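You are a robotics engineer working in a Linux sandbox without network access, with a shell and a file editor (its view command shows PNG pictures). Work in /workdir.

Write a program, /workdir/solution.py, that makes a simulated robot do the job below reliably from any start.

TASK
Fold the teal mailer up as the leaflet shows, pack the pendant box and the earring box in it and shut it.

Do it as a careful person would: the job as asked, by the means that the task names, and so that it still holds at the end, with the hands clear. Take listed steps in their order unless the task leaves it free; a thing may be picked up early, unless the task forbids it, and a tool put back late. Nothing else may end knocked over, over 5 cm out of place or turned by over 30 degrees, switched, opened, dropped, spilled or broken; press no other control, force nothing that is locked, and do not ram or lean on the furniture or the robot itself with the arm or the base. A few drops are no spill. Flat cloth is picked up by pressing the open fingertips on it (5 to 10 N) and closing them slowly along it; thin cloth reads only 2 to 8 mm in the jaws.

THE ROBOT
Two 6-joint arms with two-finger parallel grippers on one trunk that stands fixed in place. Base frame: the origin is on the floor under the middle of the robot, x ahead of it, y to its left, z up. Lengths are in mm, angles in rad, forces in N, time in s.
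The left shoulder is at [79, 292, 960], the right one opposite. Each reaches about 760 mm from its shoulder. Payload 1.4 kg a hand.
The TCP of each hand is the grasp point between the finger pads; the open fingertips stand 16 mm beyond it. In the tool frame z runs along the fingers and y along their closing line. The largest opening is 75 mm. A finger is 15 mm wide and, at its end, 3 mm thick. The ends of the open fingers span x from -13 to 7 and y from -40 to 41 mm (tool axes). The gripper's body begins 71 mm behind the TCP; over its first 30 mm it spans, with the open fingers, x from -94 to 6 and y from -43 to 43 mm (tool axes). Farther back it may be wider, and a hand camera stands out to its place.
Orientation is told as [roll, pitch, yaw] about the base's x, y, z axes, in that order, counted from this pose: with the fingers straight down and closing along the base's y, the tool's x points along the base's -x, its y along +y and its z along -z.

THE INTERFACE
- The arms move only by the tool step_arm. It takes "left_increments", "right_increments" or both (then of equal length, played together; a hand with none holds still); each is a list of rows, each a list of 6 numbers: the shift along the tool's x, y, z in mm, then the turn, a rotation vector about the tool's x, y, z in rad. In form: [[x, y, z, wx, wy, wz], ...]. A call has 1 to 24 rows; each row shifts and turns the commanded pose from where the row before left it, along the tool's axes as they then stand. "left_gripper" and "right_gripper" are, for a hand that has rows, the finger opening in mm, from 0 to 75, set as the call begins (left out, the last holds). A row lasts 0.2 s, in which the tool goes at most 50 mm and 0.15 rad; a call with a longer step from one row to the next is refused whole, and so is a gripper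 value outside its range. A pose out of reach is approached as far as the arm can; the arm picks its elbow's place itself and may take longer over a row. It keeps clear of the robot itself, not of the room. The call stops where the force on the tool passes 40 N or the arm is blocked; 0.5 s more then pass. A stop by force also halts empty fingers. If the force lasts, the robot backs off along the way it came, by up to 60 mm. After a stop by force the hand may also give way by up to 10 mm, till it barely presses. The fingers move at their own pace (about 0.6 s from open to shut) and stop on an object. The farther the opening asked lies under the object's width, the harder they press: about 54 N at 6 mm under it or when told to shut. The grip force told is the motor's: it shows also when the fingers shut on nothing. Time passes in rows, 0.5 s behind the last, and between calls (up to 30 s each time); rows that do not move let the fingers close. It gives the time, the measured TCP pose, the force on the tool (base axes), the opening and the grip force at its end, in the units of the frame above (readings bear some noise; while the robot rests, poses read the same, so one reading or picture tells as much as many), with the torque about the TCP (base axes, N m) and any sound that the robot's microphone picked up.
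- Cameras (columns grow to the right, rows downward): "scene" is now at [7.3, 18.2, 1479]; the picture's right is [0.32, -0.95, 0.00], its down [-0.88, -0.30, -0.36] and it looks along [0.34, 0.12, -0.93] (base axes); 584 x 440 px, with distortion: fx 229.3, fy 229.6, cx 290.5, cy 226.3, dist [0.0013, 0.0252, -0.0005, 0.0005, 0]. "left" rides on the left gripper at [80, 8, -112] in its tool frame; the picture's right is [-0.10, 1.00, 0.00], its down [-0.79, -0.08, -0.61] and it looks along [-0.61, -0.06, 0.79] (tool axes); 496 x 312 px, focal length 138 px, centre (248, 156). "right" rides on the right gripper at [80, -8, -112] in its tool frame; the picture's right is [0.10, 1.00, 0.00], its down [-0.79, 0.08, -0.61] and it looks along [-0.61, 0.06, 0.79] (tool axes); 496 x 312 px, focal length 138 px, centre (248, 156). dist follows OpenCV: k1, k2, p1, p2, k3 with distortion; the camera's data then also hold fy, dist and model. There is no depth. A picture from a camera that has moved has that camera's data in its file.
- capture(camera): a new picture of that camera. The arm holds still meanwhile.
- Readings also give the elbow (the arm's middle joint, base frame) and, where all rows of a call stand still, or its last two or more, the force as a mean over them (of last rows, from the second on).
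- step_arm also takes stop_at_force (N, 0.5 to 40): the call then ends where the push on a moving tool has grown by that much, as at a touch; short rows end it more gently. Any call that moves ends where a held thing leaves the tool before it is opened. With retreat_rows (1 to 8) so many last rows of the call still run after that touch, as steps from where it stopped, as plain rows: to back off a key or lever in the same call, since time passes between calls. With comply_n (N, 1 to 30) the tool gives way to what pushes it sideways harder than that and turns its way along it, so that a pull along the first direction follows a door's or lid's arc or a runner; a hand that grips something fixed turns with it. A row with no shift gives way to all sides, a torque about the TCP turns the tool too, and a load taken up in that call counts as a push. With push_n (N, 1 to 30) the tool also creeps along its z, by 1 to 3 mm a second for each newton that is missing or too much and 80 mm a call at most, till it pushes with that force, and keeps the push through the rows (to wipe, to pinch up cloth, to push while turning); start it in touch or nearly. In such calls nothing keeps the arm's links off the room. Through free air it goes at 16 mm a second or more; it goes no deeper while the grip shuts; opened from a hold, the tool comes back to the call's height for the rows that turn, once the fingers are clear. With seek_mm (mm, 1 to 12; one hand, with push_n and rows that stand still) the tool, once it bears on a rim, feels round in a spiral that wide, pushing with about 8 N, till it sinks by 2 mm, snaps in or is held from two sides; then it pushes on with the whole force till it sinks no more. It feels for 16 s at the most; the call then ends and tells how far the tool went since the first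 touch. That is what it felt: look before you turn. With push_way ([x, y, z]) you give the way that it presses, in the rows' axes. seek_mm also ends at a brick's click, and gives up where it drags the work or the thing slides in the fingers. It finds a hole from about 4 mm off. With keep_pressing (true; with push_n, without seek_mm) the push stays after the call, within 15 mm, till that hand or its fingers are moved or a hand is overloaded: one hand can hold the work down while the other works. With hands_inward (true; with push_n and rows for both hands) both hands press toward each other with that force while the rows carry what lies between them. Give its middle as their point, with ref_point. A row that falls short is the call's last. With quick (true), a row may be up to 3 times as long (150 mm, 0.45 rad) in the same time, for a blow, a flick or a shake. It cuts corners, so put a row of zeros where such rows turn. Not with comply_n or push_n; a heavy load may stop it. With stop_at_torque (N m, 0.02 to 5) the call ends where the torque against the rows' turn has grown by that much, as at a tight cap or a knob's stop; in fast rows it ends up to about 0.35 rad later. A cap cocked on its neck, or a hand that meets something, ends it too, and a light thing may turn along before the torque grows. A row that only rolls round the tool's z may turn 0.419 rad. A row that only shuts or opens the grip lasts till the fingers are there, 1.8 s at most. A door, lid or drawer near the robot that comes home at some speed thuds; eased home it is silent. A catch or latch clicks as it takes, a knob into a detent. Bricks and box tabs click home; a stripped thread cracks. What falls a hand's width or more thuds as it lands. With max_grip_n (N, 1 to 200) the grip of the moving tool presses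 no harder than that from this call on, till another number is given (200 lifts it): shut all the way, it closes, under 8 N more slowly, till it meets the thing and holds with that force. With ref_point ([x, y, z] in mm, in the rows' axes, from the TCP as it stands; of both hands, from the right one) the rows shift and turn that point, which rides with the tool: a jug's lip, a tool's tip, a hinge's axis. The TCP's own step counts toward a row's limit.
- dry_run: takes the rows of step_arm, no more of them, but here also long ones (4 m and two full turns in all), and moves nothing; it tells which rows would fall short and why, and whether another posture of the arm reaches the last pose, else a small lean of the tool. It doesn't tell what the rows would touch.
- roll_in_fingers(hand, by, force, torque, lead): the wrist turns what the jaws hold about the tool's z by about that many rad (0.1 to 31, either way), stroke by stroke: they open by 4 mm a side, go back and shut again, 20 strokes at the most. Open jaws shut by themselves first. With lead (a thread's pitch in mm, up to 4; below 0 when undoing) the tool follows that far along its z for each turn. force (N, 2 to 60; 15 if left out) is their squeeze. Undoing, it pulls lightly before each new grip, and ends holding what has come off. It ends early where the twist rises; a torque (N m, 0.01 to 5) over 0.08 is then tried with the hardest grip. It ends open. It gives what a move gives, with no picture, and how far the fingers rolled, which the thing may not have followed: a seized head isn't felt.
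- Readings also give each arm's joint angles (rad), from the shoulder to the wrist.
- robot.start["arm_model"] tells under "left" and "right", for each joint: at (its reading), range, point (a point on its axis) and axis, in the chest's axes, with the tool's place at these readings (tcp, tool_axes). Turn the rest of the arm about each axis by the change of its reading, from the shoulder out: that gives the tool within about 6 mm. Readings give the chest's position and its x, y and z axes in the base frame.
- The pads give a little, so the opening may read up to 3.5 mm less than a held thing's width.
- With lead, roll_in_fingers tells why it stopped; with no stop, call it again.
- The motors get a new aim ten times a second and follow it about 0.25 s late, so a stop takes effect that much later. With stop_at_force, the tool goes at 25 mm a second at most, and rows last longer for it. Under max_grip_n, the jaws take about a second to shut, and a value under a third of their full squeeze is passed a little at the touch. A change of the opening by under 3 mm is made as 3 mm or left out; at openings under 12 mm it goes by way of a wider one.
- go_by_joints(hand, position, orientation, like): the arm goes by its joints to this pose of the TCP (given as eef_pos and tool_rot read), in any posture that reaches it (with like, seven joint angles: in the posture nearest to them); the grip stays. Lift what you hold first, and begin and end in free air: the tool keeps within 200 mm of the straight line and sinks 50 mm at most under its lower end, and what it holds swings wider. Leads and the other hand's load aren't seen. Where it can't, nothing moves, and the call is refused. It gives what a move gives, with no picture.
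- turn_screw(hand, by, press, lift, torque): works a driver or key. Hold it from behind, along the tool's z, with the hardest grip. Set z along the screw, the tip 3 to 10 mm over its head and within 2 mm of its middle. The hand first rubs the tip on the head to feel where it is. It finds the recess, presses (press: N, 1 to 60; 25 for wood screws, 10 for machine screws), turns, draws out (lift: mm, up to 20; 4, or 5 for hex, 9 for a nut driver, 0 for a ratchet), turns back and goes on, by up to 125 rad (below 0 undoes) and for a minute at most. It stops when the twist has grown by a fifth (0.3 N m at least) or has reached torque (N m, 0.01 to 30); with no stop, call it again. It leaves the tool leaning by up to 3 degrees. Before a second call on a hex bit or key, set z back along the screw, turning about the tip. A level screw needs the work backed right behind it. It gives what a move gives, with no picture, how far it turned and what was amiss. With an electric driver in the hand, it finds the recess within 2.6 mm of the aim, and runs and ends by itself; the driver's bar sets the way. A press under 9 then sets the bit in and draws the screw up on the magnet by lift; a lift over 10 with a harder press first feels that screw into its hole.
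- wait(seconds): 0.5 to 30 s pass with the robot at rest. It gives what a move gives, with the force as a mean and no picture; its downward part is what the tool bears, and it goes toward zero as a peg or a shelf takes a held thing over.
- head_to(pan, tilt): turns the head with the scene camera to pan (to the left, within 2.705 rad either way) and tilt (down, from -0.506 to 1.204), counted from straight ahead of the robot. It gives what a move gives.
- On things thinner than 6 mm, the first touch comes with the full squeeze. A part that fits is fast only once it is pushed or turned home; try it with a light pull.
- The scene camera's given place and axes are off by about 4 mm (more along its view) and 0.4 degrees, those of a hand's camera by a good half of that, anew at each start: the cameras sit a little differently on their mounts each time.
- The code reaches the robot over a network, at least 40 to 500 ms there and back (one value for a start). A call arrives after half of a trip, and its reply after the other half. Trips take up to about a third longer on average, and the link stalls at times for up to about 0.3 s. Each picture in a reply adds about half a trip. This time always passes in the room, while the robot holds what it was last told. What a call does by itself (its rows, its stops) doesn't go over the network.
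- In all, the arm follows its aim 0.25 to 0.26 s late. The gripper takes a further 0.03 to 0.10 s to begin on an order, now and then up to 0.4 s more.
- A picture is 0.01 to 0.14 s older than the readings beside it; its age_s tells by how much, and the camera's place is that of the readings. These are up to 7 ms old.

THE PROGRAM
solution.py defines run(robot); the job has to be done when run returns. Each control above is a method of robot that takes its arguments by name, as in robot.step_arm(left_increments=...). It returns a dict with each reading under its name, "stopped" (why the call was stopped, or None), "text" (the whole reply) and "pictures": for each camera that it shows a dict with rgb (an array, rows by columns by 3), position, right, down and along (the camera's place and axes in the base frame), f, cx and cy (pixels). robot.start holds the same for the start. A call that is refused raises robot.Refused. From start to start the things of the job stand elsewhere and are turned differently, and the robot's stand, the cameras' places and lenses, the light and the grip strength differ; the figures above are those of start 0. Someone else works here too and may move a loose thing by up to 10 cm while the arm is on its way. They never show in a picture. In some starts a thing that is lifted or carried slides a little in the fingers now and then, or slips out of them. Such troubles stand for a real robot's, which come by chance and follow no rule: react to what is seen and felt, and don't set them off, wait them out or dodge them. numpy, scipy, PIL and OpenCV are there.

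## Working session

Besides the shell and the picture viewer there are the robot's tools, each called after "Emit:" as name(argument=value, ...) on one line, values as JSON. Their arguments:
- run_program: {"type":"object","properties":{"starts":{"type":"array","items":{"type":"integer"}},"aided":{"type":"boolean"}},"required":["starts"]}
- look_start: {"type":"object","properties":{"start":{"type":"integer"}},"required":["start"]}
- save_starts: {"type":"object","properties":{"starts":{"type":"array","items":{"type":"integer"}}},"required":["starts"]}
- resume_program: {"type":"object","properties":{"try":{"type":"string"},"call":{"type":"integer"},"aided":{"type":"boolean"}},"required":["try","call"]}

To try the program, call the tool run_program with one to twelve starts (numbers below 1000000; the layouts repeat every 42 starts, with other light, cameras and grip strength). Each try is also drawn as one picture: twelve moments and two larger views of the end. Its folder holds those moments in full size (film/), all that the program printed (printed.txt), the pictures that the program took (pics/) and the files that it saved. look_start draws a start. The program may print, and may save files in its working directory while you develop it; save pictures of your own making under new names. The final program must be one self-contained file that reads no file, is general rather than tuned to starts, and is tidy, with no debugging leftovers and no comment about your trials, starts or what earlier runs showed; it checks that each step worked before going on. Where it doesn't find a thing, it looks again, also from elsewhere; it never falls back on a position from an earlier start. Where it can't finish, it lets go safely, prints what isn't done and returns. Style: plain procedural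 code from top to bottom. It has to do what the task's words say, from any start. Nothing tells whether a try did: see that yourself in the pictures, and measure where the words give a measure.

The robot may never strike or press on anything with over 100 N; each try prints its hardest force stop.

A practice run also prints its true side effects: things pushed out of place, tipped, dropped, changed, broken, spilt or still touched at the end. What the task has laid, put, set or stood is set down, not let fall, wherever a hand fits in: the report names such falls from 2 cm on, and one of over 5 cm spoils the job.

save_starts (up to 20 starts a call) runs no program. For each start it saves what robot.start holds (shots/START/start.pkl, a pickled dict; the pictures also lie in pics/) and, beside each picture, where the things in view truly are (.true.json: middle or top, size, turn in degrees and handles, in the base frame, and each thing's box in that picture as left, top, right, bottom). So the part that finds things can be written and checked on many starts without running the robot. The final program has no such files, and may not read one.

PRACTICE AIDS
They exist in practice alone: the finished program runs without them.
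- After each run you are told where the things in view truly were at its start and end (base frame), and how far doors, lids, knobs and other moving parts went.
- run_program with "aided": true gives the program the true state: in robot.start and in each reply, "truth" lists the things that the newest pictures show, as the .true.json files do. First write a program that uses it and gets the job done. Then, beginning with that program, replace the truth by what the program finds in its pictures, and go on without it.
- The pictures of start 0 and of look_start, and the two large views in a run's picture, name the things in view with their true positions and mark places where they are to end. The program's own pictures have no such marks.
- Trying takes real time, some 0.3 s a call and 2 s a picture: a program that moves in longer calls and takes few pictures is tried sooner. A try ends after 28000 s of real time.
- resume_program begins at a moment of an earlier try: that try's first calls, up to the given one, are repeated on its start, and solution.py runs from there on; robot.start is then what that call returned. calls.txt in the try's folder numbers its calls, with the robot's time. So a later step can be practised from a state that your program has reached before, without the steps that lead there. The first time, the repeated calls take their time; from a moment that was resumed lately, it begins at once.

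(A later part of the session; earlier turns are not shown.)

```bash
cd /workdir && cat motion.py dev.py x1.py
```

```text
from model import *


# ---------------------------------------------------------------- moving

STIFFNESS = np.array([400, 400, 400, 10, 10, 10.0])
RANDOM = np.random.default_rng(0)


class Trouble(Exception):
    """A step that could not be done."""


def note(reply):
    S['reply'] = reply
    S['q'] = {hand: inverse(hand, reading(reply, hand)) for hand in HANDS}
    return reply


def where(hand):
    return tip_pose(hand, S['q'][hand])


def sag(hand, q, load):
    """How far the soft joints have to be aimed past q for the hand to exert a load: force (N) and torque (N mm)."""
    J = jacobian(hand, q, apply(forward(hand, q), [0, 0, TIP]))
    return np.degrees(J @ load / 1000 / STIFFNESS)


def bearing(T, point, force):
    """The load of a force that acts at a point of the hand."""
    return np.r_[force, np.cross(T[:3, :3] @ point, force)]


def drive(paths, speed=40, rest=0, grip=None, **options):
    """Play joint paths, one for each hand in paths, at so many mm a row."""
    paths = {hand: np.vstack([S['aim'][hand], path]) for hand, path in paths.items()}
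    count = max(len(path) for path in paths.values())
    paths = {hand: path[np.minimum(np.arange(count), len(path) - 1)] for hand, path in paths.items()}
    fine = np.linspace(0, count - 1, 12 * (count - 1) + 1)
    need = np.zeros(len(fine) - 1)

    def at(path, t):
        return np.stack([np.interp(t, np.arange(count), path[:, j]) for j in range(6)], 1)

    for hand, path in paths.items():
        q = at(path, fine)
        T = forward(hand, q)
        step = inv(T[:-1]) @ T[1:]
        spin = Rotation.from_matrix(step[:, :3, :3]).magnitude()
        need = np.max([need, np.linalg.norm(step[:, :3, 3], axis=1) / speed, spin / min(0.14, speed / 90),
                       np.abs(np.diff(q, axis=0)).max(1) / 10], 0)
    clock = np.r_[0, np.cumsum(need + 1e-6)]
    t = np.interp(np.linspace(0, clock[-1], int(clock[-1]) + 2), clock, fine)
    t = np.r_[t, [count - 1] * rest]
    aims = {hand: at(path, t) for hand, path in paths.items()}
    for hand in paths if grip is not None else ():
        options[hand + '_gripper'] = S['opening'][hand] = float(grip)
    for first in range(0, len(t) - 1, 24):
        for hand, q in aims.items():
            T = forward(hand, q[first:first + 25])
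            options[hand + '_increments'] = [untwist(step).tolist() for step in inv(T[:-1]) @ T[1:]]
            S['aim'][hand] = q[first:first + 25][-1]
        reply = note(S['robot'].step_arm(**options))
        short = re.search(r'as far as the arm can: row (\d+)', reply['text'])
        if reply['stopped'] or short:
            for hand, q in aims.items():
                S['aim'][hand] = S['q'][hand] if reply['stopped'] else q[first + int(short[1]) - 1]
                S['goal'][hand] = where(hand), np.zeros(6)
                S['lost'].add(hand)
            debug('stopped:', reply['stopped'], [l for l in reply['text'].split('\n') if 'reach' in l])
            raise Trouble('a hand met something' if reply['stopped'] else 'a pose was out of reach')


def recall(hand):
    """After a stop, tell a hand in free air anew where it is."""
    if hand in S['lost']:
        T = forward(hand, S['q'][hand])
        S['aim'][hand], S['goal'][hand] = S['q'][hand], (where(hand), np.zeros(6))
        note(S['robot'].go_by_joints(hand=hand, position=T[:3, 3].tolist(),
                                     orientation=Rotation.from_matrix((T @ DOWN)[:3, :3]).as_euler('xyz').tolist()))
        S['lost'].remove(hand)


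def between(A, B, count):
    spin = untwist(inv(A) @ B)[3:]
    return np.array([pose(A @ twist([0, 0, 0, *spin * t]), A[:3, 3] + t * (B - A)[:3, 3]) for t in np.linspace(0, 1, count + 1)[1:]])


def aim_along(hand, poses, forces=None):
    """Joint aims that take the fingertips straight through these poses, pressing with these forces."""
    poses = np.reshape(poses, (-1, 4, 4))
    loads = np.zeros((len(poses), 6))
    if forces is not None:
        loads[:, :np.shape(forces)[-1]] = forces
    last, last_force = S['goal'][hand]
    path = []
    for T, force in zip(poses, loads):
        for k, P in enumerate(between(last, T, 4)):
            q = joints_for(hand, P)
            path.append(np.clip(q + sag(hand, q, last_force + (force - last_force) * (k + 1) / 4), LOW + 1, HIGH - 1))
        last, last_force = T, force
    S['goal'][hand] = last, last_force


def move(hand, poses, forces=None, **options):
    drive({hand: aim_along(hand, poses, forces)}, **options)


def settle(hand, goal, within=1.0, tries=3, **options):
    """Go to a pose in free air and take out what the joints' friction leaves."""
    aim = goal
    for _ in range(tries + 1):
        move(hand, aim, speed=20, **options)
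        miss = (goal - where(hand))[:3, 3]
        if np.linalg.norm(miss) < within:
            break
        aim = shift(*np.clip(0.8 * miss, -6, 6)) @ aim


def route(hand, goal, opening):
    """A joint path to goal that keeps clear of everything: two trees are grown from its ends till they meet."""
    ends = np.clip([joints_for(hand, S['goal'][hand][0]), goal], LOW + 1, HIGH - 1)
    tips = tip_pose(hand, ends)

    def free(q):
        return np.minimum(room(hand, q[:, None], opening), arm_gap(hand, q, S['q'][other(hand)]))

    def line(a, b):
        return np.linspace(a, b, int(np.abs(b - a).max() / 1.5) + 3)[1:]

    def reach(a, b):
        """The part of the straight way from a to b that is clear, and whether that is all of it."""
        path = line(a, b)
        for first in range(0, len(path), 12):
            q = path[first:first + 12]
            gone = np.linalg.norm(tip_pose(hand, q)[:, None, :3, 3] - tips[:, :3, 3], axis=2)
            clear = free(q) > np.minimum((start_room - 2 + 0.15 * gone).min(1), 18)
            if not clear.all():
                return path[:max(first + clear.argmin() - 1, 0)], False
        return path, True

    def branch(tree, node):
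        return branch(tree, tree[node][1]) + [tree[node][0]] if node else [tree[0][0]]

    start_room = free(ends)
    if start_room[1] < -8:
        raise Trouble('no room for the %s hand at its goal' % hand)
    trees = [[(q, 0)] for q in ends]
    for attempt in range(1200):
        side = attempt % 2
        tree, far = trees[side], trees[1 - side]
        node = RANDOM.integers(len(tree))
        if attempt < 2:
            target = tree[0][0]
        elif RANDOM.random() < 0.7:
            T = tip_pose(hand, tree[node][0])
            target = joints_for(hand, shift(*RANDOM.normal([0, 0, 50], 45)) @ T @ shift(0, 0, -RANDOM.uniform(0, 80)))
        else:
            target = tree[node][0] + RANDOM.normal(0, 25, 6)
        grown = reach(tree[node][0], np.clip(target, LOW, HIGH))[0]
        if len(grown):
            tree.append((grown[-1], node))
            nearest = np.argmin([np.abs(q - grown[-1]).max() for q, _ in far])
            if reach(grown[-1], far[nearest][0])[1]:
                way = branch(tree, len(tree) - 1) + branch(far, nearest)[::-1]
                way = way[::-1] if side else way
                break
    else:
        raise Trouble('no free way for the %s hand' % hand)
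    path = np.vstack([way[0]] + [line(a, b) for a, b in zip(way, way[1:])])
    for _ in range(40 * (attempt > 1)):
        i, j = sorted(RANDOM.integers(len(path), size=2))
        if j > i + 4 and reach(path[i], path[j])[1]:
            path = np.vstack([path[:i + 1], line(path[i], path[j]), path[j + 1:]])
    return path


def travel(hand, goal, opening=None):
    opening = S['opening'][hand] if opening is None else opening
    recall(hand)
    path = route(hand, joints_for(hand, goal), opening)
    S['goal'][hand] = goal, np.zeros(6)
    drive({hand: path}, speed=45, grip=opening)


def stance(yaw, toward=0.0, lean=0.0):
    """A hand pointing down, its back toward yaw, its wrist leaning by lean toward that direction."""
    return turn(2, toward) @ turn(1, lean) @ turn(2, np.subtract(yaw, toward)) @ DOWN


def stances(count, lean=60):
    return stance(RANDOM.uniform(-180, 180, count), RANDOM.uniform(-180, 180, count), lean * np.sqrt(RANDOM.uniform(0, 1, count)))


def rate(hand, paths, opening, shapes=None, cost=0.0, beside=None, touching=NAMES):
    """Marks for candidate paths (N, K, 4, 4): free room in mm, less their cost. beside holds the other arm's joints meanwhile."""
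    q = joints_for(hand, paths)
    inside = np.minimum(q - LOW, HIGH - q).min((1, 2))
    cost = cost + np.maximum(np.abs(np.diff(q, axis=1)).max((1, 2), initial=0) - 60, 0)
    low = np.minimum(apply(paths, [[-87, -35, -98], [-87, 35, -98], [92, 0, -132]])[..., 2].min((1, 2)) - TABLE - 25, 0)
    good = np.argsort(0.2 * cost - np.minimum(2.5 * inside, 8) - low)[:450]
    parts = np.array_split(good, len(good) // 40 + 1)
    free = np.concatenate([room(hand, q[part], opening, shapes, touching) for part in parts])
    marks = np.full(len(paths), -9999.0)
    marks[good] = np.minimum(free, 14) + 0.03 * np.minimum(inside[good], 25) - cost[good] + 2 * np.minimum(free - 5, 0)
    if beside is not None:
        gap = np.concatenate([arm_gap(hand, q[part], beside).min(-1) for part in parts])
        marks[good] += 0.2 * np.minimum(gap - 35, 0) + 2 * np.minimum(gap - 12, 0)
    return marks


def search(low, high, judge, count=1500, rounds=8, seed=None):
    """The best figures between low and high, and their mark: good ones that differ are varied in the next round."""
    width = np.subtract(high, low) + 1e-9
    figures = RANDOM.uniform(low, high, (count, len(low)))
    if seed is not None:
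        figures[0] = seed
    for k in range(rounds):
        marks = judge(figures)
        best = []
        for n in np.argsort(-marks):
            if len(best) < 14 and all(np.abs((figures[n] - figures[best]) / width).max(1) > 0.3 * max(1 - 1.6 * k / rounds, 0)):
                best.append(n)
        parents = figures[np.resize(best, 140)]
        spread = 0.1 * 0.15 ** (k / rounds) * width * (RANDOM.random(parents.shape) < 0.6)
        figures, mark = np.clip(np.vstack([figures[best], parents + RANDOM.normal(0, 1, spread.shape) * spread]), low, high), marks[best[0]]
    return figures[0], mark
from ops import *
import sys, pickle, os, time
np.set_printoptions(precision=1, suppress=True, linewidth=200)
CAL = {15: {'left': ([-0.72, 0.49, -0.15, -6.33, -1.51, 1.38], [-14.91, 2.55, -0.59]), 'right': ([-0.46, 1.88, -1.9, 8.06, -1.18, 5.46], [15.06, -8.56, -3.76])}}
def debug(*a): print('%6.1f' % S['reply']['clock'], *a, *[l for l in S['reply']['text'].split('\n') if 'click' in l or 'sound' in l.lower() or 'thud' in l])
def described(T):
    T = inv(mailer()) @ T; u = -T[:3, 2]; lean = np.degrees(np.arccos(np.clip(u[2], -1, 1))); to = np.degrees(np.arctan2(u[1], u[0]))
    R = turn(2, to) @ turn(1, -lean) @ turn(2, -to) @ T
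    return '(%.1f %.1f %.1f|y%.0f l%.0f>%.0f)' % (*T[:3, 3], np.degrees(np.arctan2(-R[1, 0], -R[0, 0])), lean, to)
def short(n): return ''.join(w[0] for w in n.split())
def take_truth(truth, tag='', use=True):
    T = {t['name']: t for t in truth}
    m = T.get('teal mailer'); a = {n: T['teal mailer ' + n]['now'] for n in NAMES if 'teal mailer ' + n in T}
    debug('TRUTH', tag, m and (m['centre'], m['yaw'], m['tilt']), ' '.join('%s %.1f' % (short(n), v) for n, v in a.items() if abs(v) > .4), '?' + ','.join(short(n) for n in NAMES[1:] if n not in a))
    if not use or os.environ.get('FAKE') and tag: return
    for n, v in a.items(): S['x'][2 + INDEX[n]] = v
    if m:
        S['x'][:3] = *m['centre'][:2], m['yaw']; S['x'][20] = m['tilt'] if m['centre'][2] > 744 else 0
        F = panels(shape()); num = den = 0
        for n in a:
            if a[n] == a[n] and abs(F[INDEX[n], 2, 2] - 1) < .01:
                p = (apply(F[INDEX[n]], [*(OUTLINE[INDEX[n]].min(0) + OUTLINE[INDEX[n]].max(0)) / 2, 0]) - F[0, :3, 3])[:2]; t = np.array(T['teal mailer ' + n]['centre'][:2]) - F[0, :2, 3]
                num += p[0] * t[1] - p[1] * t[0]; den += p @ p
        if den > 3e4: S['x'][2] += np.clip(np.degrees(num / den), -.5, .5)
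    for n, key in (('order board', 'board'), ('mailer leaflet', 'leaflet'), ('pendant box', 'pendant'), ('earring box', 'earring')):
        if n in T: S['things'][key] = shift(*T[n]['centre']) @ turn(2, T[n]['yaw']), np.array(T[n]['size']) / 2
    if 'mailer leaflet' in T:
        t = T['mailer leaflet']
        S['things']['leaflet'] = shift(*t['centre']) @ turn(2, t['yaw']) @ turn(0, 54) @ shift(0, 0, -58), np.array([210, 164, 60.])
    if 'order board' not in T and 'pendant box' in T and 'earring box' in T and 'board' not in S['things']:
        a, b = np.array(T['pendant box']['centre']), np.array(T['earring box']['centre'])
        S['things']['board'] = shift(*(a + b)[:2] / 2, 746) @ turn(2, np.degrees(np.arctan2(*(a - b)[1::-1]))), np.array([100, 60, 6.])
def snap(cam, tag):
    r = S['robot'].capture(camera=cam)
    S['log'].append(dict(tag=tag, cam=cam, pic=r['pictures'][cam], truth=r.get('truth'), q=dict(S['q']), aim=dict(S['aim']), x=S['x'].copy(), opening=dict(S['opening']), r={k: v for k, v in S['reply'].items() if k != 'pictures'}))
    return r['truth']
def peek(hand, name):
    t = snap(hand, 'peek')
    if not any(x['name'] == 'teal mailer ' + name for x in t): t = t + snap('scene', 'peek')
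    take_truth(t, 'peek', False)
def look(*cams):
    if os.environ.get("FAKE"): return
    take_truth(sum([snap(c, 'look') for c in cams or ('scene',)], []), 'look')
def begin(robot, cal=15):
    if not os.environ.get('FAKE'): sys.stdout = open('out.txt', 'w', buffering=1)
    S.update(robot=Counted(robot), calls=0, x=np.zeros(52), things={}, hold={}, lost=set(), grasp={}, rest={n: 0 for n in NAMES}, edge=np.array([.707, .707, 270 * .707]), bear={h: np.zeros(3) for h in HANDS}, log=[])
    for h in HANDS:
        dq, t = CAL[cal][h]
        S['x'][ARM[h]:ARM[h] + 9] = *(np.degrees(dq) / 100 * ([-1, 1, 1, 1, -1, -1] if h == 'left' else 1)), *(np.array(t) + [0, 0, 3.7])
    note(robot.start if 'left_eef_pos' in robot.start else robot.wait(seconds=.5))
    S['aim'] = dict(S['q']); S['goal'] = {h: (where(h), np.zeros(6)) for h in HANDS}
    S['opening'] = {h: float(round(S['reply'][h + '_width'])) for h in HANDS}
    take_truth(robot.start.get('truth') or [])
def checkpoint(name):
    "the state, to be embedded for resume_program"
    note(S['robot'].wait(seconds=.5))
    pickle.dump({k: v for k, v in S.items() if k not in ('robot', 'log', 'reply')}, open('state_%s.pkl' % name, 'wb'))
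    debug('CHECKPOINT', name, 'call', S['calls'])
class Counted:
    def __init__(s, r): s.r = r
    def __getattr__(s, k):
        v = getattr(s.r, k)
        if k in ('start', 'Refused'): return v
        def call(**a):
            S['calls'] += 1
            r = v(**a)
            if not os.environ.get('FAKE'):
                with open('texts.txt', 'a') as f: print('##', S['calls'], k, {n: len(x) if 'increm' in n else x for n, x in a.items()}, '\n' + r['text'], file=f)
            return r
        return call
def resume(robot):
    import base64
    if not os.environ.get('FAKE'): sys.stdout = open('out.txt', 'w', buffering=1)
    S.update(pickle.loads(base64.b64decode(STATE)), robot=Counted(robot), log=[]); S.setdefault('lost', set())
    if os.environ.get('FAKE'):
        robot.G = globals(); robot.T = {h: forward(h, S['aim'][h]) for h in HANDS}; robot.w = dict(S['opening']); note(robot.reply())
    else: note(robot.start)
def run(robot):
    try: job(robot)
    except Exception:
        import traceback; traceback.print_exc(file=sys.stdout)
    if not os.environ.get('FAKE'): pickle.dump(S['log'], open('log.pkl', 'wb'))
from dev import *
def job(robot):
    begin(robot)
    look('left', 'right', 'scene')
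    slide(np.array([375, 80, -52.]))
    lift(['left'], 'front wall', 15)
    lift(['left'], 'back wall', 20)
    checkpoint('a')
    fold(['left'], 'lid', 'back wall', 105, ((30, -65), (80, 65)), [((-50, -30), (50, 10))], 1.1, 25)
    fold(['left'], 'lid', 'back wall', 145, ((20, -65), (40, 20)), [((100, -40), (150, 30))], 1.3)
    checkpoint('b')
    fold(['left'], 'front wall', 'front wall', 145, ((48, 25), (55, 70)), [((60, -10), (130, 30))], 2.3, 10)
    checkpoint('c')
    for name in ('left front ear', 'left back ear', 'right front ear', 'right back ear'):
        hand = name.split()[0]
        fold([hand], name, name, 143, ((28, -14), (38, 14)), [((-50 + 20 * SIDE[hand], -35), (50 + 20 * SIDE[hand], 25))], 1.0)
    checkpoint('d')
    let_go('left')
    lift(['right'], 'right wall top', 20)
    checkpoint('e')
```

```bash
cd /workdir && cat ops.py
```

```text
from motion import *


# ---------------------------------------------------------------- working the card

FINGERTIP = np.array([(x, y, 0) for x in (-6, 6) for y in (-2.6, 2.6)])
ELASTIC = 17.5  # degrees that a crease bends before it takes a set
SET = 0.69  # the share of a further bend that stays


def lead(R, direction):
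    """How far the fingertips stand out from their middle in this direction."""
    return (FINGERTIP @ np.swapaxes(R[..., :3, :3], -1, -2) * np.asarray(direction)[..., None, :]).sum(-1).max(-1)


def set_after(bent):
    """Where a crease comes to rest after it was bent so far."""
    return SET * (bent - ELASTIC)


def sweep(name, first, last, count=7):
    return shape({name: np.linspace(first, last, count)})


def home(hand):
    return pose(stance(-35 * SIDE[hand]), [300, 320 * SIDE[hand], 970])


def let_go(hand):
    """Take a holding hand off the card."""
    hold = S['hold'].pop(hand, None)
    if hold is not None:
        move(hand, S['goal'][hand][0], speed=20)
    if hold == 'press':
        move(hand, shift(0, 0, 14) @ S['goal'][hand][0] @ shift(0, 0, -20), speed=25)


def park(hand):
    let_go(hand)
    if np.linalg.norm((S['goal'][hand][0] - home(hand))[:3, 3]) > 5:
        travel(hand, home(hand))


def clear_of(hand, q):
    """Send the other hand home if it is idle and stands in the way of these joint angles."""
    let_go(hand)
    if other(hand) not in S['hold'] and arm_gap(hand, q, S['q'][other(hand)]).min() < 30:
        park(other(hand))


def plan_press(hand, spots, shapes, beside=None):
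    """The best way to pin a flat part of the mailer with the shut fingers, within spots (low, high),
    clear of these shapes and of the other arm's joints meanwhile."""
    steps = np.vstack([shape(), shape(), shapes])
    beside = None if beside is None else np.vstack([beside[:1], beside[:1], beside])

    def make(figures):
        R = stance(*figures.T[:3])
        places = np.c_[figures[:, 3:], CARD + lead(R, [0, 0, -1])]
        contact = np.stack([pose(R, apply(frame, places)) for frame in panel('base', steps)], 1)
        contact[:, 0] = shift(0, 0, 14) @ contact[:, 0] @ shift(0, 0, -15)
        return contact

    def judge(figures):
        paths = make(figures)
        cost = 0.04 * figures[:, 2] + 0.04 * np.abs(figures[:, 3:] - np.mean(spots, 0)).sum(1) + np.maximum(20 - inland(paths[:, 1:, :3, 3]).min(1), 0)
        return rate(hand, paths, 0, steps, cost, beside, [name for name in NAMES if name == 'base' or name.count(' ') == 2 and 'wall' in name and angle(name) < 8])

    figures, mark = search([-270, -270, 0, *spots[0]], [180, 180, 70, *spots[1]], judge, 1000, 7)
    return mark, make(figures[None])[0]


def press(hand, path, force):
    """Pin the card with the shut fingers."""
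    above, touch, contact = path[:3]
    let_go(hand)
    clear_of(hand, joints_for(hand, path))
    travel(hand, above, 0)
    settle(hand, shift(0, 0, 6) @ touch, within=2.5, tries=1)
    move(hand, [touch, contact, contact], [[0, 0, 0], [0, 0, -3], [0, 0, -force]], speed=8)
    S['hold'][hand] = 'press'
    S['x'][19:22] = 0
    debug('press', hand, described(contact), described(where(hand)), S['reply'][hand + '_force'])


def toward(target, count=5, start=None):
    x = np.linspace(S['x'][:3] if start is None else start, target, count, axis=-2)
    return shape({'x': x[..., 0], 'y': x[..., 1], 'yaw': x[..., 2]})


def way_to(target, count=150):
    """A place to pass on the way to target (x, y, yaw), such that the card keeps off other things, and the room that leaves."""
    start = S['x'][:3]
    vias = start + RANDOM.uniform(0, 1, (count, 1)) * (target - start) + RANDOM.normal(0, [35, 35, 10], (count, 3))
    vias[0] = (start + target) / 2
    runs = np.concatenate([toward(vias), toward(target, start=vias)], 1)
    gone = np.cumsum(np.linalg.norm(np.diff(runs[..., :3], axis=1) * [1, 1, 3], axis=2), 1)
    free = (card_room(runs[:, 1:]) - np.minimum(card_room(shape()) + 0.2 * gone, 25)).min(1)
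    best = np.argmax(np.minimum(free, 0) - 0.05 * gone[:, -1])
    return vias[best], free[best]


def slide(target, weight=8):
    """Slide the flat blank to another place (x, y, yaw) under both hands."""
    via, free = way_to(target)
    debug('slide', via, free)
    run = np.vstack([toward(via, 3), toward(target, 3, via)[1:]])
    left = plan_press('left', ((-75, 130), (-30, 200)), run)[1]
    right = plan_press('right', ((20, -100), (80, -65)), run, joints_for('left', left[2:]))[1]
    press('left', left, weight)
    press('right', right, weight)
    for place in (via, target, target, target):
        paths = {}
        for hand in HANDS:
            track = apply(mailer(toward(place)) @ inv(mailer()), where(hand)[:3, 3])
            track[:, 2] = S['goal'][hand][0][2, 3]
            pull = 0.4 * weight * unit(np.gradient(track, axis=0)) - [0, 0, weight]
            paths[hand] = aim_along(hand, pose(S['goal'][hand][0], track), pull)
        drive(paths, speed=12)
        S['x'][:3] = place
        look('left', 'right', 'scene')
        if np.linalg.norm((S['x'][:3] - target) * [1, 1, 3]) < 15:
            break
    for hand in HANDS:
        S['goal'][hand] = pose(S['goal'][hand][0], [*where(hand)[:2, 3], S['goal'][hand][0][2, 3]]), S['goal'][hand][1]
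        let_go(hand)


# For each flap that is lifted by a lever: how far out its edge lies, where along the edge it may be gripped,
# and how far to the side the fingertip comes down. The back wall is gripped in the notch behind an ear.
EDGES = {'front wall': (62.5, 26, 74, 0), 'back wall': (60.5, 104, 105, 7), 'left wall top': (67.7, 27, 36, 0), 'right wall top': (67.7, 27, 36, 0)}


def raised(name):
    """The angle of a flap; a wall top and its inner wall count as one."""
    return angle(name) + (angle(name.replace('wall top', 'inner wall')) if 'top' in name else 0)


def plan_lever(hand, name):
    flat = shape({name: 0, 'tilt': 0})
    F, first = panel(name, flat), raised(name)
    length, near, far, aside = EDGES[name]
    span, most = min(length + 11.5, 74), 48 if first < 6 else 82

    def make(figures):
        side, along, way, pitch, late, to = figures.T
        along, way = np.sign(side) * along, np.sign(way)
        bent = np.radians(np.linspace(first, to, 7, axis=1))
        x, z = length * np.cos(bent) + CARD * np.sin(bent) + span - length, length * np.sin(bent) - CARD * np.cos(bent) - CARD
        roll = np.degrees(np.arctan2(z, x) - np.clip(z[:, :1] - 4, 0, 9) / span)
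        pitch = pitch[:, None] + (late - pitch)[:, None] * np.linspace(0, 1, 7) ** 2
        pin = F @ shift(length - span, along[:, None], CARD + 6 * np.abs(np.sin(np.radians(pitch))))
        arc = pin @ turn(1, -roll) @ shift(np.hypot(x, z) / 2) @ turn(0, pitch) @ stance(90 * way)[:, None]
        outer = shift(0, -way * span / 2, 0)
        touch = arc[:, 0] @ outer @ turn(0, -4 * way) @ inv(outer)
        landing = shift(*((7 - 0.3 * aside) * F[:3, :1] + aside * np.sign(side) * F[:3, 1:2])) @ touch
        return np.concatenate([np.stack([shift(0, 0, 25) @ landing, landing, touch], 1), arc], 1), outer[:, :3, 3], np.degrees(bent)

    def judge(figures):
        paths, outer, bent = make(figures)
        side, along, way, pitch, late, to = figures.T
        cost = 0.3 * np.abs(pitch) + 0.1 * np.abs(late) + 0.3 * (most - to) + 0.05 * np.abs(along - np.clip(40, near, far))
        cost += np.maximum(14 - inland((paths[:, 1] @ shift(*outer.T))[:, :3, 3]), 0)
        shapes = shape({name: bent[np.argmax(to), [0, 0, 0, *range(7)]] - first + angle(name), 'tilt': 0})
        return rate(hand, paths, span + 1, shapes, cost)

    figures, mark = search((-1, near, -1, -6, -30, 42), (1, far, 1, 6, 30, most), judge, 300, 5)
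    paths, outer, bent = make(figures[None])
    return mark, hand, paths[0], outer[0], bent[0]


def lever(hands, name, weight=25):
    """Lift a flat wall with one hand: one fingertip pins the card down inside the crease,
    the other grips the wall's edge, and the hand rolls over the first."""
    mark, hand, path, outer, bent = max((plan_lever(hand, name) for hand in hands), key=lambda plan: plan[0])
    if mark < -10:
        raise Trouble('no hand can reach the ' + name)
    above, landing, touch, arc = *path[:3], path[3:]
    inward, flat, span = -panel(name, shape({name: 0, 'tilt': 0}))[:3, 0], bent[0] < 6, 2 * abs(outer[1])
    down = np.array([0, 0, -weight])
    debug('lever', hand, name, bent[-1], 'mark %.1f' % mark, described(arc[0]), described(arc[-1]))
    clear_of(hand, joints_for(hand, path))
    travel(hand, above, span + 1)
    settle(hand, shift(0, 0, 7) @ landing, within=2, tries=1)
    loads = [bearing(touch, outer, np.multiply(force, flat)) for force in ([0, 0, 0], [0, 0, -5], inward * 2 - [0, 0, 4])]
    move(hand, [landing, landing, shift(*(2 * inward)) @ touch], loads, speed=5)
    off = (where(hand) - touch)[:3, 3]
    debug('touch', off, described(where(hand)), S['reply'][hand + '_force'])
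    arc = shift(*(off * [1, 1, 0] - 2 * inward)) @ arc
    move(hand, arc[0], bearing(arc[0], -outer * (0.3 if flat else 1), down), speed=6)
    move(hand, arc[0], bearing(arc[0], -outer * (0.9 if flat else 1), down), grip=span - 15, max_grip_n=14 if flat else 9, speed=1, rest=2)
    debug('gripped', S['reply'][hand + '_width'], S['reply'][hand + '_grasp_force'], described(where(hand)), S['reply'][hand + '_force'])
    loads = np.array([bearing(T, -outer, down) for T in arc])
    move(hand, arc[1], loads[1], speed=1.5)
    debug('begun', S['reply'][hand + '_width'], S['reply'][hand + '_grasp_force'], described(where(hand)))
    move(hand, arc[2:], loads[2:], speed=7, rest=8, max_grip_n=12 if flat else 9)
    debug('rolled', S['reply'][hand + '_width'], described(where(hand)), described(arc[-1]), S['reply'][hand + '_force'])
    peek(hand, name)
    rest = max(set_after(bent[-1] - 8), bent[0])
    back = np.arange(5, np.abs(bent - rest - 5).argmin() - 1, -1)
    move(hand, arc[back], loads[back], speed=7)
    move(hand, arc[back[-1]], loads[back[-1]] / 2, grip=span + 1, max_grip_n=200)
    here = shift(0, 0, 14) @ arc[back[-1]]
    move(hand, [here, shift(0, 0, 10) @ here @ shift(0, 0, -30)], speed=8)
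    S['x'][SLOT[name]] += rest - bent[0]


def lift(hands, name, least):
    for _ in range(7):
        if raised(name) > least:
            return
        lever(hands, name)
        look('left', 'right', 'scene')
    raise Trouble('the %s does not come up' % name)


def pause(seconds):
    drive({hand: S['aim'][hand] for hand in HANDS}, rest=int(5 * seconds))


def depth_in(name, points):
    """How far points of a panel's plane lie inside its outline."""
    return -(points[..., :2] @ BORDER[INDEX[name], :, :2].T + BORDER[INDEX[name], :, 2]).max(-1)


def spun(R, vectors):
    """Stances turned about the room's axes by rotation vectors in degrees."""
    turns = Rotation.from_rotvec(np.radians(vectors).reshape(-1, 3)).as_matrix().reshape(vectors.shape[:-1] + (3, 3))
    return pose(turns @ R[..., :3, :3], np.zeros(3))


def touching_paths(name, shapes, spots, R):
    """Paths that lead the shut fingers, in stances R (N, K), against spots (N, K) of a panel's outer face.
    Also gives how far the fingertips' middle stays off the panel."""
    frames = panel(name, shapes)
    local = inv(frames) @ pose(R, (frames @ shift(spots[..., 0], spots[..., 1]))[..., :3, 3])
    balls = hand_balls(0)[:42]
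    c = apply(local, balls[:, :3])
    outside = -depth_in(name, c)
    depth = c[..., 2] + CARD + np.sqrt(np.maximum(balls[:, 3] ** 2 - np.maximum(outside, 0) ** 2, 0))
    back = np.where(outside < balls[:, 3], depth, 0).max(-1)
    return frames @ shift(0, 0, -back) @ local, back


def plan_push(hand, name, shapes, spots, drag=0.0, beside=None, seed=None):
    """The best way for the shut fingers to push a panel through these shapes, touching it within spots (low, high)."""
    frames = panel(name, shapes)
    t = np.linspace(0, 1, len(shapes))[:, None]
    spin = np.degrees(Rotation.from_matrix(frames[1:, :3, :3] @ np.swapaxes(frames[:-1, :3, :3], 1, 2)).as_rotvec())
    spin = np.cumsum(np.vstack([np.zeros(3), spin]), 0)
    steps = [0, *range(len(shapes))]
    low = frames[0, 2, 2] > 0.75
    off = 22 * frames[0, :3, 0] * [1, 1, 0] - [0, 0, 2] if low else -10 * frames[0, :3, 2]

    def make(figures):
        f = figures[:, None]
        R = spun(stance(f[..., 0], f[..., 1], f[..., 2]), f[..., 3:4] * spin + f[..., 4:7] * t + f[..., 7:10] * 4 * t * (1 - t))
        path, back = touching_paths(name, shapes, f[..., 10:12] - t * [drag, 0], R)
        return np.concatenate([shift(*off) @ path[:, :1], path], 1), back

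    def judge(figures):
        paths, back = make(figures)
        cost = 0.6 * np.maximum(back.max(1) - 8, 0) + 0.01 * np.abs(figures[:, 4:10]).sum(1) + 0.5 * np.maximum(10 - depth_in(name, figures[:, 10:12]), 0)
        return rate(hand, paths, 0, shapes[steps], cost, beside, [n for n in NAMES if n == name or BLANK[n][0] == name])

    figures, mark = search([-270, -270, 0, 0, *[-40] * 3, *[-20] * 3, *spots[0]], [180, 180, 88, 1, *[40] * 3, *[20] * 3, *spots[1]], judge, 2500, 12, seed)
    return mark, make(figures[None])[0][0], figures


def plan_fold(hand, name, shapes, spots, pins, drag=0.0):
    """A push by this hand and a pin by the other that keep clear of each other."""
    mark, path, seed = plan_push(hand, name, shapes, spots, drag)
    held, pin = max((plan_press(other(hand), region, shapes, joints_for(hand, path[1:])) for region in pins), key=lambda plan: plan[0])
    if held < min(mark, 5):
        mark, path, seed = plan_push(hand, name, shapes, spots, drag, joints_for(other(hand), pin[2]), seed)
        held, pin = max((plan_press(other(hand), region, shapes, joints_for(hand, path[1:])) for region in pins), key=lambda plan: plan[0])
    debug('plan', hand, name, 'push %.1f pin %.1f' % (mark, held), described(path[1]), described(path[-1]), described(pin[2]))
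    return min(mark, held), hand, pin, seed


def push(hand, name, shapes, path, crease, force):
    """Fold a crease through these shapes with the shut fingers on a panel, and let it come back to rest."""
    normals, bent = panel(name, shapes)[:, :3, 2], shapes[:, SLOT[crease]]
    rest = set_after(bent[-1])
    travel(hand, path[0], 0)
    settle(hand, path[0], within=2.5, tries=1)
    for steps in np.array_split(np.arange(len(shapes)), 3):
        move(hand, path[1:][steps], force * normals[steps], speed=10)
        debug('pushed', bent[steps[-1]], described(where(hand)), described(path[1:][steps[-1]]))
        peek(hand, crease)
    pause(2)
    steps = np.arange(len(shapes) - 2, max(np.searchsorted(bent, rest - 4) - 2, -1), -1)
    move(hand, path[1:][steps], force * normals[steps] * np.maximum(bent[steps, None] - rest, 0) / (bent[-1] - rest), speed=10)
    move(hand, shift(*(-6 * normals[steps[-1]])) @ path[1:][steps[-1]] @ shift(0, 0, -15), speed=20)
    S['x'][SLOT[crease]] = rest


def fold(hands, name, crease, most, spots, pins, force, drag=0.0):
    """One hand pins the mailer, the other bends a crease so far."""
    def shapes():
        return shape({crease: np.linspace(angle(crease), most, 8), 'tilt': 0})

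    mark, hand, pin, seed = max((plan_fold(hand, name, shapes(), spots, pins, drag) for hand in hands), key=lambda plan: plan[0])
    if mark < -15:
        raise Trouble('the hands cannot fold the ' + crease)
    let_go(hand)
    press(other(hand), pin, 23)
    look('left', 'right', 'scene')
    mark, path, _ = plan_push(hand, name, shapes(), spots, drag, S['q'][other(hand)], seed)
    debug('push', hand, name, 'mark %.1f' % mark, described(path[1]), described(path[len(path) // 2]), described(path[-1]))
    push(hand, name, shapes(), path, crease, force)
    look('left', 'right', 'scene')
```

View /workdir/start0/pics/000_scene.png

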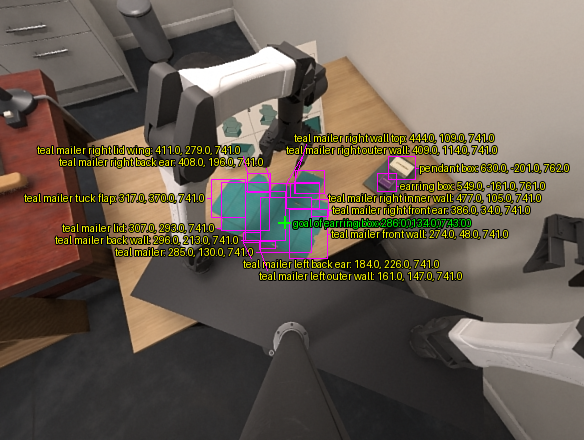

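```bash
cd /workdir && ls runs | tail -8 && ls runs/043* && cat fake.py off.py mk.sh out.sh && cat runs/043*/out.txt | cut -c1-220 | tail -60
```

```text
036_start15
037_start15
038_start15
039_start15
040_start15
041_start15
042_start15
043_start15
calls.txt
film
film.png
log.pkl
out.txt
pics
printed.txt
solution.py
state_a.pkl
state_b.pkl
texts.txt
"ideal dummy robot: runs solution.py offline"
import sys,runpy,os,json,time
import util
from kin import *
class Fake:
    class Refused(Exception): pass
    def __init__(s,n):
        s.start=util.start(n);s.start['truth']=list(util.truth(n).values())
        s.T={h:reading(s.start,h) for h in HANDS};s.n=0;s.t=0;s.w={h:75 for h in HANDS}
    def reply(s):
        r=dict(stopped=None,text='',clock=s.t)
        for h in HANDS:
            T=s.T[h]
            G=s.G['S']
            if np.any(G['goal'][h][1]) if 'goal' in G else False: T=forward(h,s.G['joints_for'](h,G['goal'][h][0]))
            r[h+'_eef_pos']=T[:3,3]*1;r[h+'_tool_rot']=Rotation.from_matrix((T@DOWN)[:3,:3]).as_euler('xyz');r[h+'_force']=[0,0,0];r[h+'_width']=max(2.6,s.w[h]);r[h+'_grasp_force']=0;r[h+'_ft_torque']=[0,0,0]
        return r
    def step_arm(s,**k):
        s.n+=1;s.t+=.7
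        for i in range(max(len(k.get(h+'_increments',[])) for h in HANDS)):
            s.t+=.2
            for h in HANDS:
                if h+'_increments' in k:
                    r=k[h+'_increments'][i];s.T[h]=s.T[h]@twist(r);s.w[h]=k.get(h+'_gripper',s.w[h])
                    assert np.linalg.norm(r[:3])<50 and np.linalg.norm(r[3:])<.15,r
        return s.reply()
    def wait(s,**k): return s.reply()
    def capture(s,camera): return dict(pictures=s.start['pictures'],truth=s.start['truth'])
f=Fake(int(sys.argv[1]));os.chdir('/workdir/tmp');os.environ['FAKE']='1'
f.G={};exec(compile(open('/workdir/solution.py').read(),'solution.py','exec'),f.G);t=time.time();f.G['run'](f);print('calls',f.n,'cpu',round(time.time()-t))
"offline planning: from off import *; load(run, name)"
import os; os.environ['FAKE']='1'
import ops, dev, pickle, glob, builtins
from dev import *
import motion, model
def load(run,name):
    S.update(pickle.load(open(glob.glob('/workdir/runs/%03d*/state_%s.pkl'%(run,name))[0],'rb'))); S['reply']={'clock':0,'text':''}
for m in (ops,motion): m.debug=lambda *a: None; m.described=described
def put(**k):
    for n,v in k.items():
        n={short(m):m for m in NAMES[1:]}.get(n,n); S['x'][SLOT[n]]=v
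def why(hand,path,shapes,opening=0,touching=.3):
    q=joints_for(hand,path); c,r,b=body(hand,q,opening); slack=np.maximum(0,16-.3*b)*touching-r
    d=card_distance(panels(np.atleast_2d(shapes)),c)+slack
    k=np.unravel_index(d.argmin(),d.shape)
    lim=np.minimum(q-LOW,HIGH-q); j=np.unravel_index(lim.argmin(),lim.shape)
    return 'table %.0f card %.0f(%s step %d ball %d h%.0f) plate %.0f joint%d %.0f(step %d) '%((c[...,2]-TABLE+slack).min(),d.min(),short(NAMES[k[1]]),k[0],k[2],b[k[2]],(plate_distance(c)-r-12)[...,4:].min(),j[1],lim.min(),j[0])+' '.join('%s %.0f'%(n,(box_distance(c,*t)+slack).min()) for n,t in S['things'].items() if n in('board','leaflet'))
#!/bin/bash
# usage: mk.sh files...   (concatenated into solution.py, local imports dropped)
cd /workdir; cat "$@" | grep -v '^from \(kin\|model\|motion\|ops\|dev\|vision\|steps\) import' > solution.py; python3 -m py_compile solution.py
#!/bin/bash
cd /workdir; R=$(ls -d runs/* | tail -1); echo $R; sed 's/ ?.*//' $R/out.txt | cut -c1-${1:-220}
 199.0 rolled 59.4 (-32.4 -56.6 23.7|y1 l55>93) (-37.7 -57.0 30.6|y1 l57>92) [-2.4, -6.2, 23.9]
 199.0 TRUTH peek ([417.0, 66.0, 742.0], -19.0, 0) fw 23.5 bw 25.7 l -0.9 lfe 0.6 lbe 0.5 low 0.9 row 0.7 ?tf,llw,riw,rlw
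 217.3 TRUTH look ([421.0, 73.0, 764.0], -20.0, 26) fw 21.5 bw 25.8 l -0.6 lfe 0.6 lbe 0.5 llw 1.1 ?tf,riw,rlw
 217.3 plan left lid push 6.7 pin 4.8 (-65.0 171.1 51.6|y50 l80>135) (-65.0 0.3 92.8|y72 l49>168) (3.7 -34.9 5.6|y178 l54>-86)
 236.8 press right (3.7 -34.9 5.6|y178 l54>-86) (-6.0 -47.5 -11.0|y177 l50>-83) [0.2, 1.4, 21.9]
 236.8 TRUTH look ([425.0, 82.0, 760.0], -21.0, 21) fw 21.5 bw 25.5 l -0.6 lfe 0.6 lbe 0.5 ?tf,llw,rlw
 236.8 push left lid mark 7.2 (-63.1 174.0 53.3|y45 l85>137) (-63.1 91.5 115.2|y75 l72>154) (-63.1 -1.7 95.5|y70 l50>162)
 246.8 pushed 49.875 (-69.2 134.7 95.3|y64 l81>146) (-63.1 138.7 93.5|y65 l80>147)
 246.8 TRUTH peek ([425.0, 82.0, 760.0], -21.0, 21) fw 21.5 bw 25.5 l -0.6 lfe 0.6 lbe 0.5 llw 1.1 ?liw,rbe,riw,rlw
 249.3 pushed 86.4375 (-67.0 61.0 123.5|y74 l69>155) (-63.1 66.1 118.0|y76 l67>157)
 249.3 TRUTH peek ([425.0, 82.0, 760.0], -21.0, 21) fw 21.5 bw 25.5 l -0.6 lfe 0.6 lbe 0.5 llw 1.1 ?tf,rbe,riw,rlw
 251.6 pushed 123.0 (-65.9 -7.4 99.3|y70 l51>159) (-63.1 -1.7 95.5|y70 l50>162)
 251.6 TRUTH peek ([425.0, 82.0, 760.0], -21.0, 21) fw 21.5 bw 25.5 lfe 0.6 lbe 0.5 llw 1.1 ?l,tf,riw,rlw
 308.4 TRUTH peek ([425.0, 82.0, 760.0], -21.0, 21) fw 21.5 bw 25.5 lfe 0.6 llw 1.0 ?l,tf,riw,rlw
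 312.1 TRUTH look ([425.0, 82.0, 760.0], -21.0, 21) fw 21.5 bw 25.5 l -0.6 lfe 0.6 llw 1.0 ?tf,liw,riw,rlw
 313.5 CHECKPOINT a call 162
 320.4 pinch left mark 8.2 skew 0 (38.5 -72.2 63.7|y-14 l55>-129)
 330.1 pinched 2.2 (37.6 -73.4 62.7|y-14 l54>-129) [1.3, -3.7, -1.0]
 330.1 TRUTH peek ([423.0, 85.0, 760.0], -21.0, 20) fw 22.3 bw 25.2 lfe 0.6 ?l,tf,llw,rlw
 334.2 led (38.2 -4.1 49.0|y16 l55>129) (38.5 -14.4 60.4|y16 l60>127) [-1.6, 1.1, 2.2]
 334.2 TRUTH peek ([397.0, 92.0, 756.0], -41.0, 15) fw 124.0 bw 25.2 l -0.5 lfe 0.5 rfe -0.7 row 1.2 ?tf,lwt,liw,llw
 392.4 led (33.8 -35.2 72.3|y5 l36>149) (38.5 -32.5 73.8|y5 l36>151) [2.3, -2.0, -0.8]
 395.1 TRUTH look ([384.0, 84.0, 764.0], -42.0, 25) fw 73.3 bw 25.1 lfe 0.5 rfe -0.6 row 0.9 ?tf,liw,llw,rlw
 396.5 CHECKPOINT b call 193
 396.5 plan left left front ear push 6.1 pin 11.3 (-123.3 -75.2 39.8|y-38 l1>53) (-74.5 -35.0 51.9|y-87 l17>172) (43.2 25.0 5.6|y83 l32>-32)
 408.8 press right (43.2 25.0 5.6|y83 l32>-32) (46.4 18.7 1.2|y83 l30>-31) [2.0, 1.4, 18.8]
 408.8 TRUTH look ([380.0, 80.0, 741.0], -42.0, 0) fw 72.7 bw 24.4 lfe 0.5 rfe -0.6 row 0.8 ?tf,lwt,liw,llw
 408.8 push left left front ear mark 4.9 (-123.1 -76.4 39.3|y-36 l4>82) (-111.6 -39.3 50.9|y-63 l7>123) (-74.6 -35.7 52.0|y-96 l7>121)
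 416.4 pushed 32.875 (-126.6 -56.0 45.5|y-47 l5>111) (-123.1 -55.3 45.9|y-49 l6>115)
 416.4 TRUTH peek ([380.0, 80.0, 741.0], -42.0, 0) fw 82.9 bw 24.4 lfe 14.0 rfe -0.6 row 0.8 ?l,tf,llw,rlw
 417.9 pushed 81.4375 (-109.7 -32.7 51.6|y-69 l6>119) (-102.6 -34.4 52.4|y-71 l8>123)
 417.9 TRUTH peek ([380.0, 80.0, 741.0], -42.0, 0) fw 82.1 bw 24.4 lfe 60.5 rfe -0.6 row 0.8 ?l,tf,llw,rlw
 419.4 pushed 130.0 (-79.9 -36.3 52.7|y-94 l8>117) (-74.6 -35.7 52.0|y-96 l7>121)
 419.4 TRUTH peek ([380.0, 80.0, 741.0], -42.0, 0) fw 76.6 bw 24.4 lfe 124.6 rfe -0.6 row 0.8 ?l,tf,llw,rlw
 442.5 TRUTH peek ([380.0, 80.0, 741.0], -42.0, 0) fw 76.5 bw 24.4 lfe 126.3 rfe -0.6 row 0.7 ?l,tf,llw,rlw
 444.8 TRUTH look ([380.0, 80.0, 741.0], -42.0, 0) fw 72.8 bw 24.4 lfe 75.0 rfe -0.6 row 0.7 ?l,tf,llw,rlw
 444.8 plan left left back ear push 3.4 pin 13.9 (-125.0 96.2 7.1|y81 l54>164) (-69.9 78.8 45.4|y113 l37>-138) (19.9 -6.5 4.1|y87 l20>-11)
 457.0 press right (19.9 -6.5 4.1|y87 l20>-11) (22.5 -8.3 1.7|y87 l19>-11) [-0.8, 0.5, 16.5]
 457.0 TRUTH look ([380.0, 80.0, 741.0], -42.0, 0) fw 72.8 bw 24.5 lfe 75.0 rfe -0.6 row 0.5 ?tf,lwt,liw,llw
 457.0 push left left back ear mark 3.5 (-125.1 96.2 7.2|y81 l54>164) (-109.2 78.4 46.3|y100 l47>166) (-69.9 78.7 45.6|y114 l32>-136)
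 463.0 stopped: stopped in row 12 (left hand): the force on the tool passed its limit at 40 N (the readings are from after the stop); the commanded pose is now the measured one []
Traceback (most recent call last):
  File "solution.py", line 1005, in run
    try: job(robot)
         ~~~^^^^^^^
  File "solution.py", line 1020, in job
    fold(['left'], name, name, 130, 20, ((28, -12), (36, 12)), [((-30, -35), (70, 25))], 1.0)
    ~~~~^^^^^^^^^^^^^^^^^^^^^^^^^^^^^^^^^^^^^^^^^^^^^^^^^^^^^^^^^^^^^^^^^^^^^^^^^^^^^^^^^^^^^
  File "solution.py", line 905, in fold
    push(hand, name, shapes(), path, crease, force, hold)
    ~~~~^^^^^^^^^^^^^^^^^^^^^^^^^^^^^^^^^^^^^^^^^^^^^^^^^
  File "solution.py", line 878, in push
    travel(hand, path[0], 0)
    ~~~~~~^^^^^^^^^^^^^^^^^^
  File "solution.py", line 491, in travel
    drive({hand: path}, speed=45, grip=opening)
    ~~~~~^^^^^^^^^^^^^^^^^^^^^^^^^^^^^^^^^^^^^^
  File "solution.py", line 378, in drive
    raise Trouble('a hand met something' if reply['stopped'] else 'a pose was out of reach')
<run_path>.Trouble: a hand met something
```

```bash
cd /workdir && ls tmp pics | head -60; cat logpics.py tmp/z.py mont.py crop.py util.py
```

```text
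pics:

tmp:
a.png
am.py
b.png
cal_007_start15.pkl
d1.py
f1.txt
f2.txt
feas.py
feas2.py
feas3.py
g.py
k1.py
lay.py
log.pkl
lv.py
m0.png
m1.png
m2.png
m3.png
m4.png
out.txt
state_a.pkl
state_b.pkl
state_c.pkl
t1.py
t2.out
t2.py
t2a.out
t2b.out
top.py
tp.py
z.py
"logpics.py t0 t1 [cams] : pictures of the last run between two times"
import pickle,cv2,numpy as np,sys,glob,os
if os.path.exists('tmp/a.png'): os.remove('tmp/a.png')
L=pickle.load(open(sorted(glob.glob('runs/*'))[-1]+'/log.pkl','rb'))
ims=[]
for e in L:
    if float(sys.argv[1])<=e['r']['clock']<=float(sys.argv[2]) and (len(sys.argv)<4 or e['cam'] in sys.argv[3]):
        if os.environ.get('V'): print(e['r']['clock'],e['cam'],[(''.join(w[0] for w in t['name'][12:].split()),t.get('now'),t.get('centre',[0]*3)[2]) for t in e['truth'] if t['name'].startswith('teal')])
        im=cv2.resize(np.ascontiguousarray(e['pic']['rgb'][...,::-1]),(496,312));im=(255*(im/255.)**.75).astype(np.uint8)
        cv2.putText(im,'%s %.1f'%(e['cam'],e['r']['clock']),(3,14),0,.5,(0,255,255),1);ims.append(im)
c=2 if len(ims)<5 else 3
while len(ims)%c: ims.append(ims[0]*0)
cv2.imwrite('tmp/a.png',np.vstack([np.hstack(ims[k:k+c]) for k in range(0,len(ims),c)]))
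import pickle,cv2,numpy as np,sys,glob
L=pickle.load(open(sorted(glob.glob('runs/*'))[-1]+'/log.pkl','rb'))
k=int(sys.argv[1]); x0,y0,x1,y1=map(int,sys.argv[2:6]); s=int(sys.argv[6])
im=L[k]['pic']['rgb'][y0:y1,x0:x1,::-1]
im=cv2.resize(np.ascontiguousarray(im),None,fx=s,fy=s,interpolation=cv2.INTER_CUBIC)
cv2.imwrite('tmp/a.png',(255*(im/255.)**.7).astype(np.uint8))
import sys,cv2,numpy as np,glob
def mont(files,out,cols=3,sc=1.0,gamma=1.0):
    ims=[]
    for f in files:
        i=cv2.imread(f)
        i=(255*(i/255.)**gamma).astype(np.uint8)
        i=cv2.resize(i,None,fx=sc,fy=sc,interpolation=cv2.INTER_CUBIC if sc>1 else cv2.INTER_AREA)
        cv2.putText(i,f.split('/')[-1][:-4],(3,14),0,.5,(0,255,255),1); ims.append(i)
    H=max(i.shape[0] for i in ims);W=max(i.shape[1] for i in ims)
    rows=(len(ims)+cols-1)//cols
    M=np.zeros((rows*H,cols*W,3),np.uint8)
    for k,i in enumerate(ims): M[k//cols*H:k//cols*H+i.shape[0],k%cols*W:k%cols*W+i.shape[1]]=i
    cv2.imwrite(out,M)
if __name__=='__main__':
    mont(sys.argv[4:],'/workdir/tmp/a.png',int(sys.argv[1]),float(sys.argv[2]),float(sys.argv[3]))
import sys,cv2,numpy as np
# crop.py cols scale x0 y0 x1 y1 files
cols=int(sys.argv[1]);sc=float(sys.argv[2]);x0,y0,x1,y1=map(int,sys.argv[3:7]);ims=[]
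for f in sys.argv[7:]:
    i=cv2.imread(f)[y0:y1,x0:x1];i=(255*(i/255.)**.7).astype(np.uint8);i=cv2.resize(i,None,fx=sc,fy=sc,interpolation=cv2.INTER_CUBIC)
    cv2.putText(i,f.split('/')[-1][:-4],(3,14),0,.5,(0,255,255),1);ims.append(i)
while len(ims)%cols: ims.append(ims[0]*0)
cv2.imwrite('/workdir/tmp/a.png',np.vstack([np.hstack(ims[k:k+cols]) for k in range(0,len(ims),cols)]))
import json,pickle,cv2,numpy as np
def truth(s):
    T={}
    for c in ['scene','left','right']:
        for t in json.load(open(f'/workdir/shots/{s}/pics/000_{c}.true.json'))['things']: T[t['name']]=t
    return T
def start(s): return pickle.load(open(f'/workdir/shots/{s}/start.pkl','rb'))
def mpose(T):
    m=T['teal mailer']; c=np.array(m['centre'])
    if 'teal mailer tuck flap' in T:
        v=np.array(T['teal mailer tuck flap']['centre'])-c; a=np.arctan2(v[1],v[0])-np.pi/2
    else: a=np.radians(m['yaw'])
    return c,a
def Rz(a): return np.array([[np.cos(a),-np.sin(a),0],[np.sin(a),np.cos(a),0],[0,0,1]])
def proj(p,P):
    d=np.asarray(P,float)-p['position']
    x=d@np.asarray(p['right']);y=d@np.asarray(p['down']);z=d@np.asarray(p['along'])
    x=x/z;y=y/z
    if 'dist' in p:
        k1,k2,p1,p2,k3=p['dist'][:5]; r=x*x+y*y; g=1+k1*r+k2*r*r+k3*r**3
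        x,y=x*g+2*p1*x*y+p2*(r+2*x*x),y*g+p1*(r+2*y*y)+2*p2*x*y
    return np.stack([p['cx']+p['f']*x,p['cy']+p.get('fy',p['f'])*y],-1)
def rect(p,c,a,x0,x1,y0,y1,sc,z=742.5):
    X,Y=np.meshgrid(np.arange(x0,x1,1/sc),np.arange(y1,y0,-1/sc))
    P=np.stack([X,Y,X*0],-1)@Rz(a).T+[c[0],c[1],z]
    uv=proj(p,P).astype(np.float32)
    return cv2.remap(p['rgb'],uv[...,0],uv[...,1],cv2.INTER_CUBIC)
```

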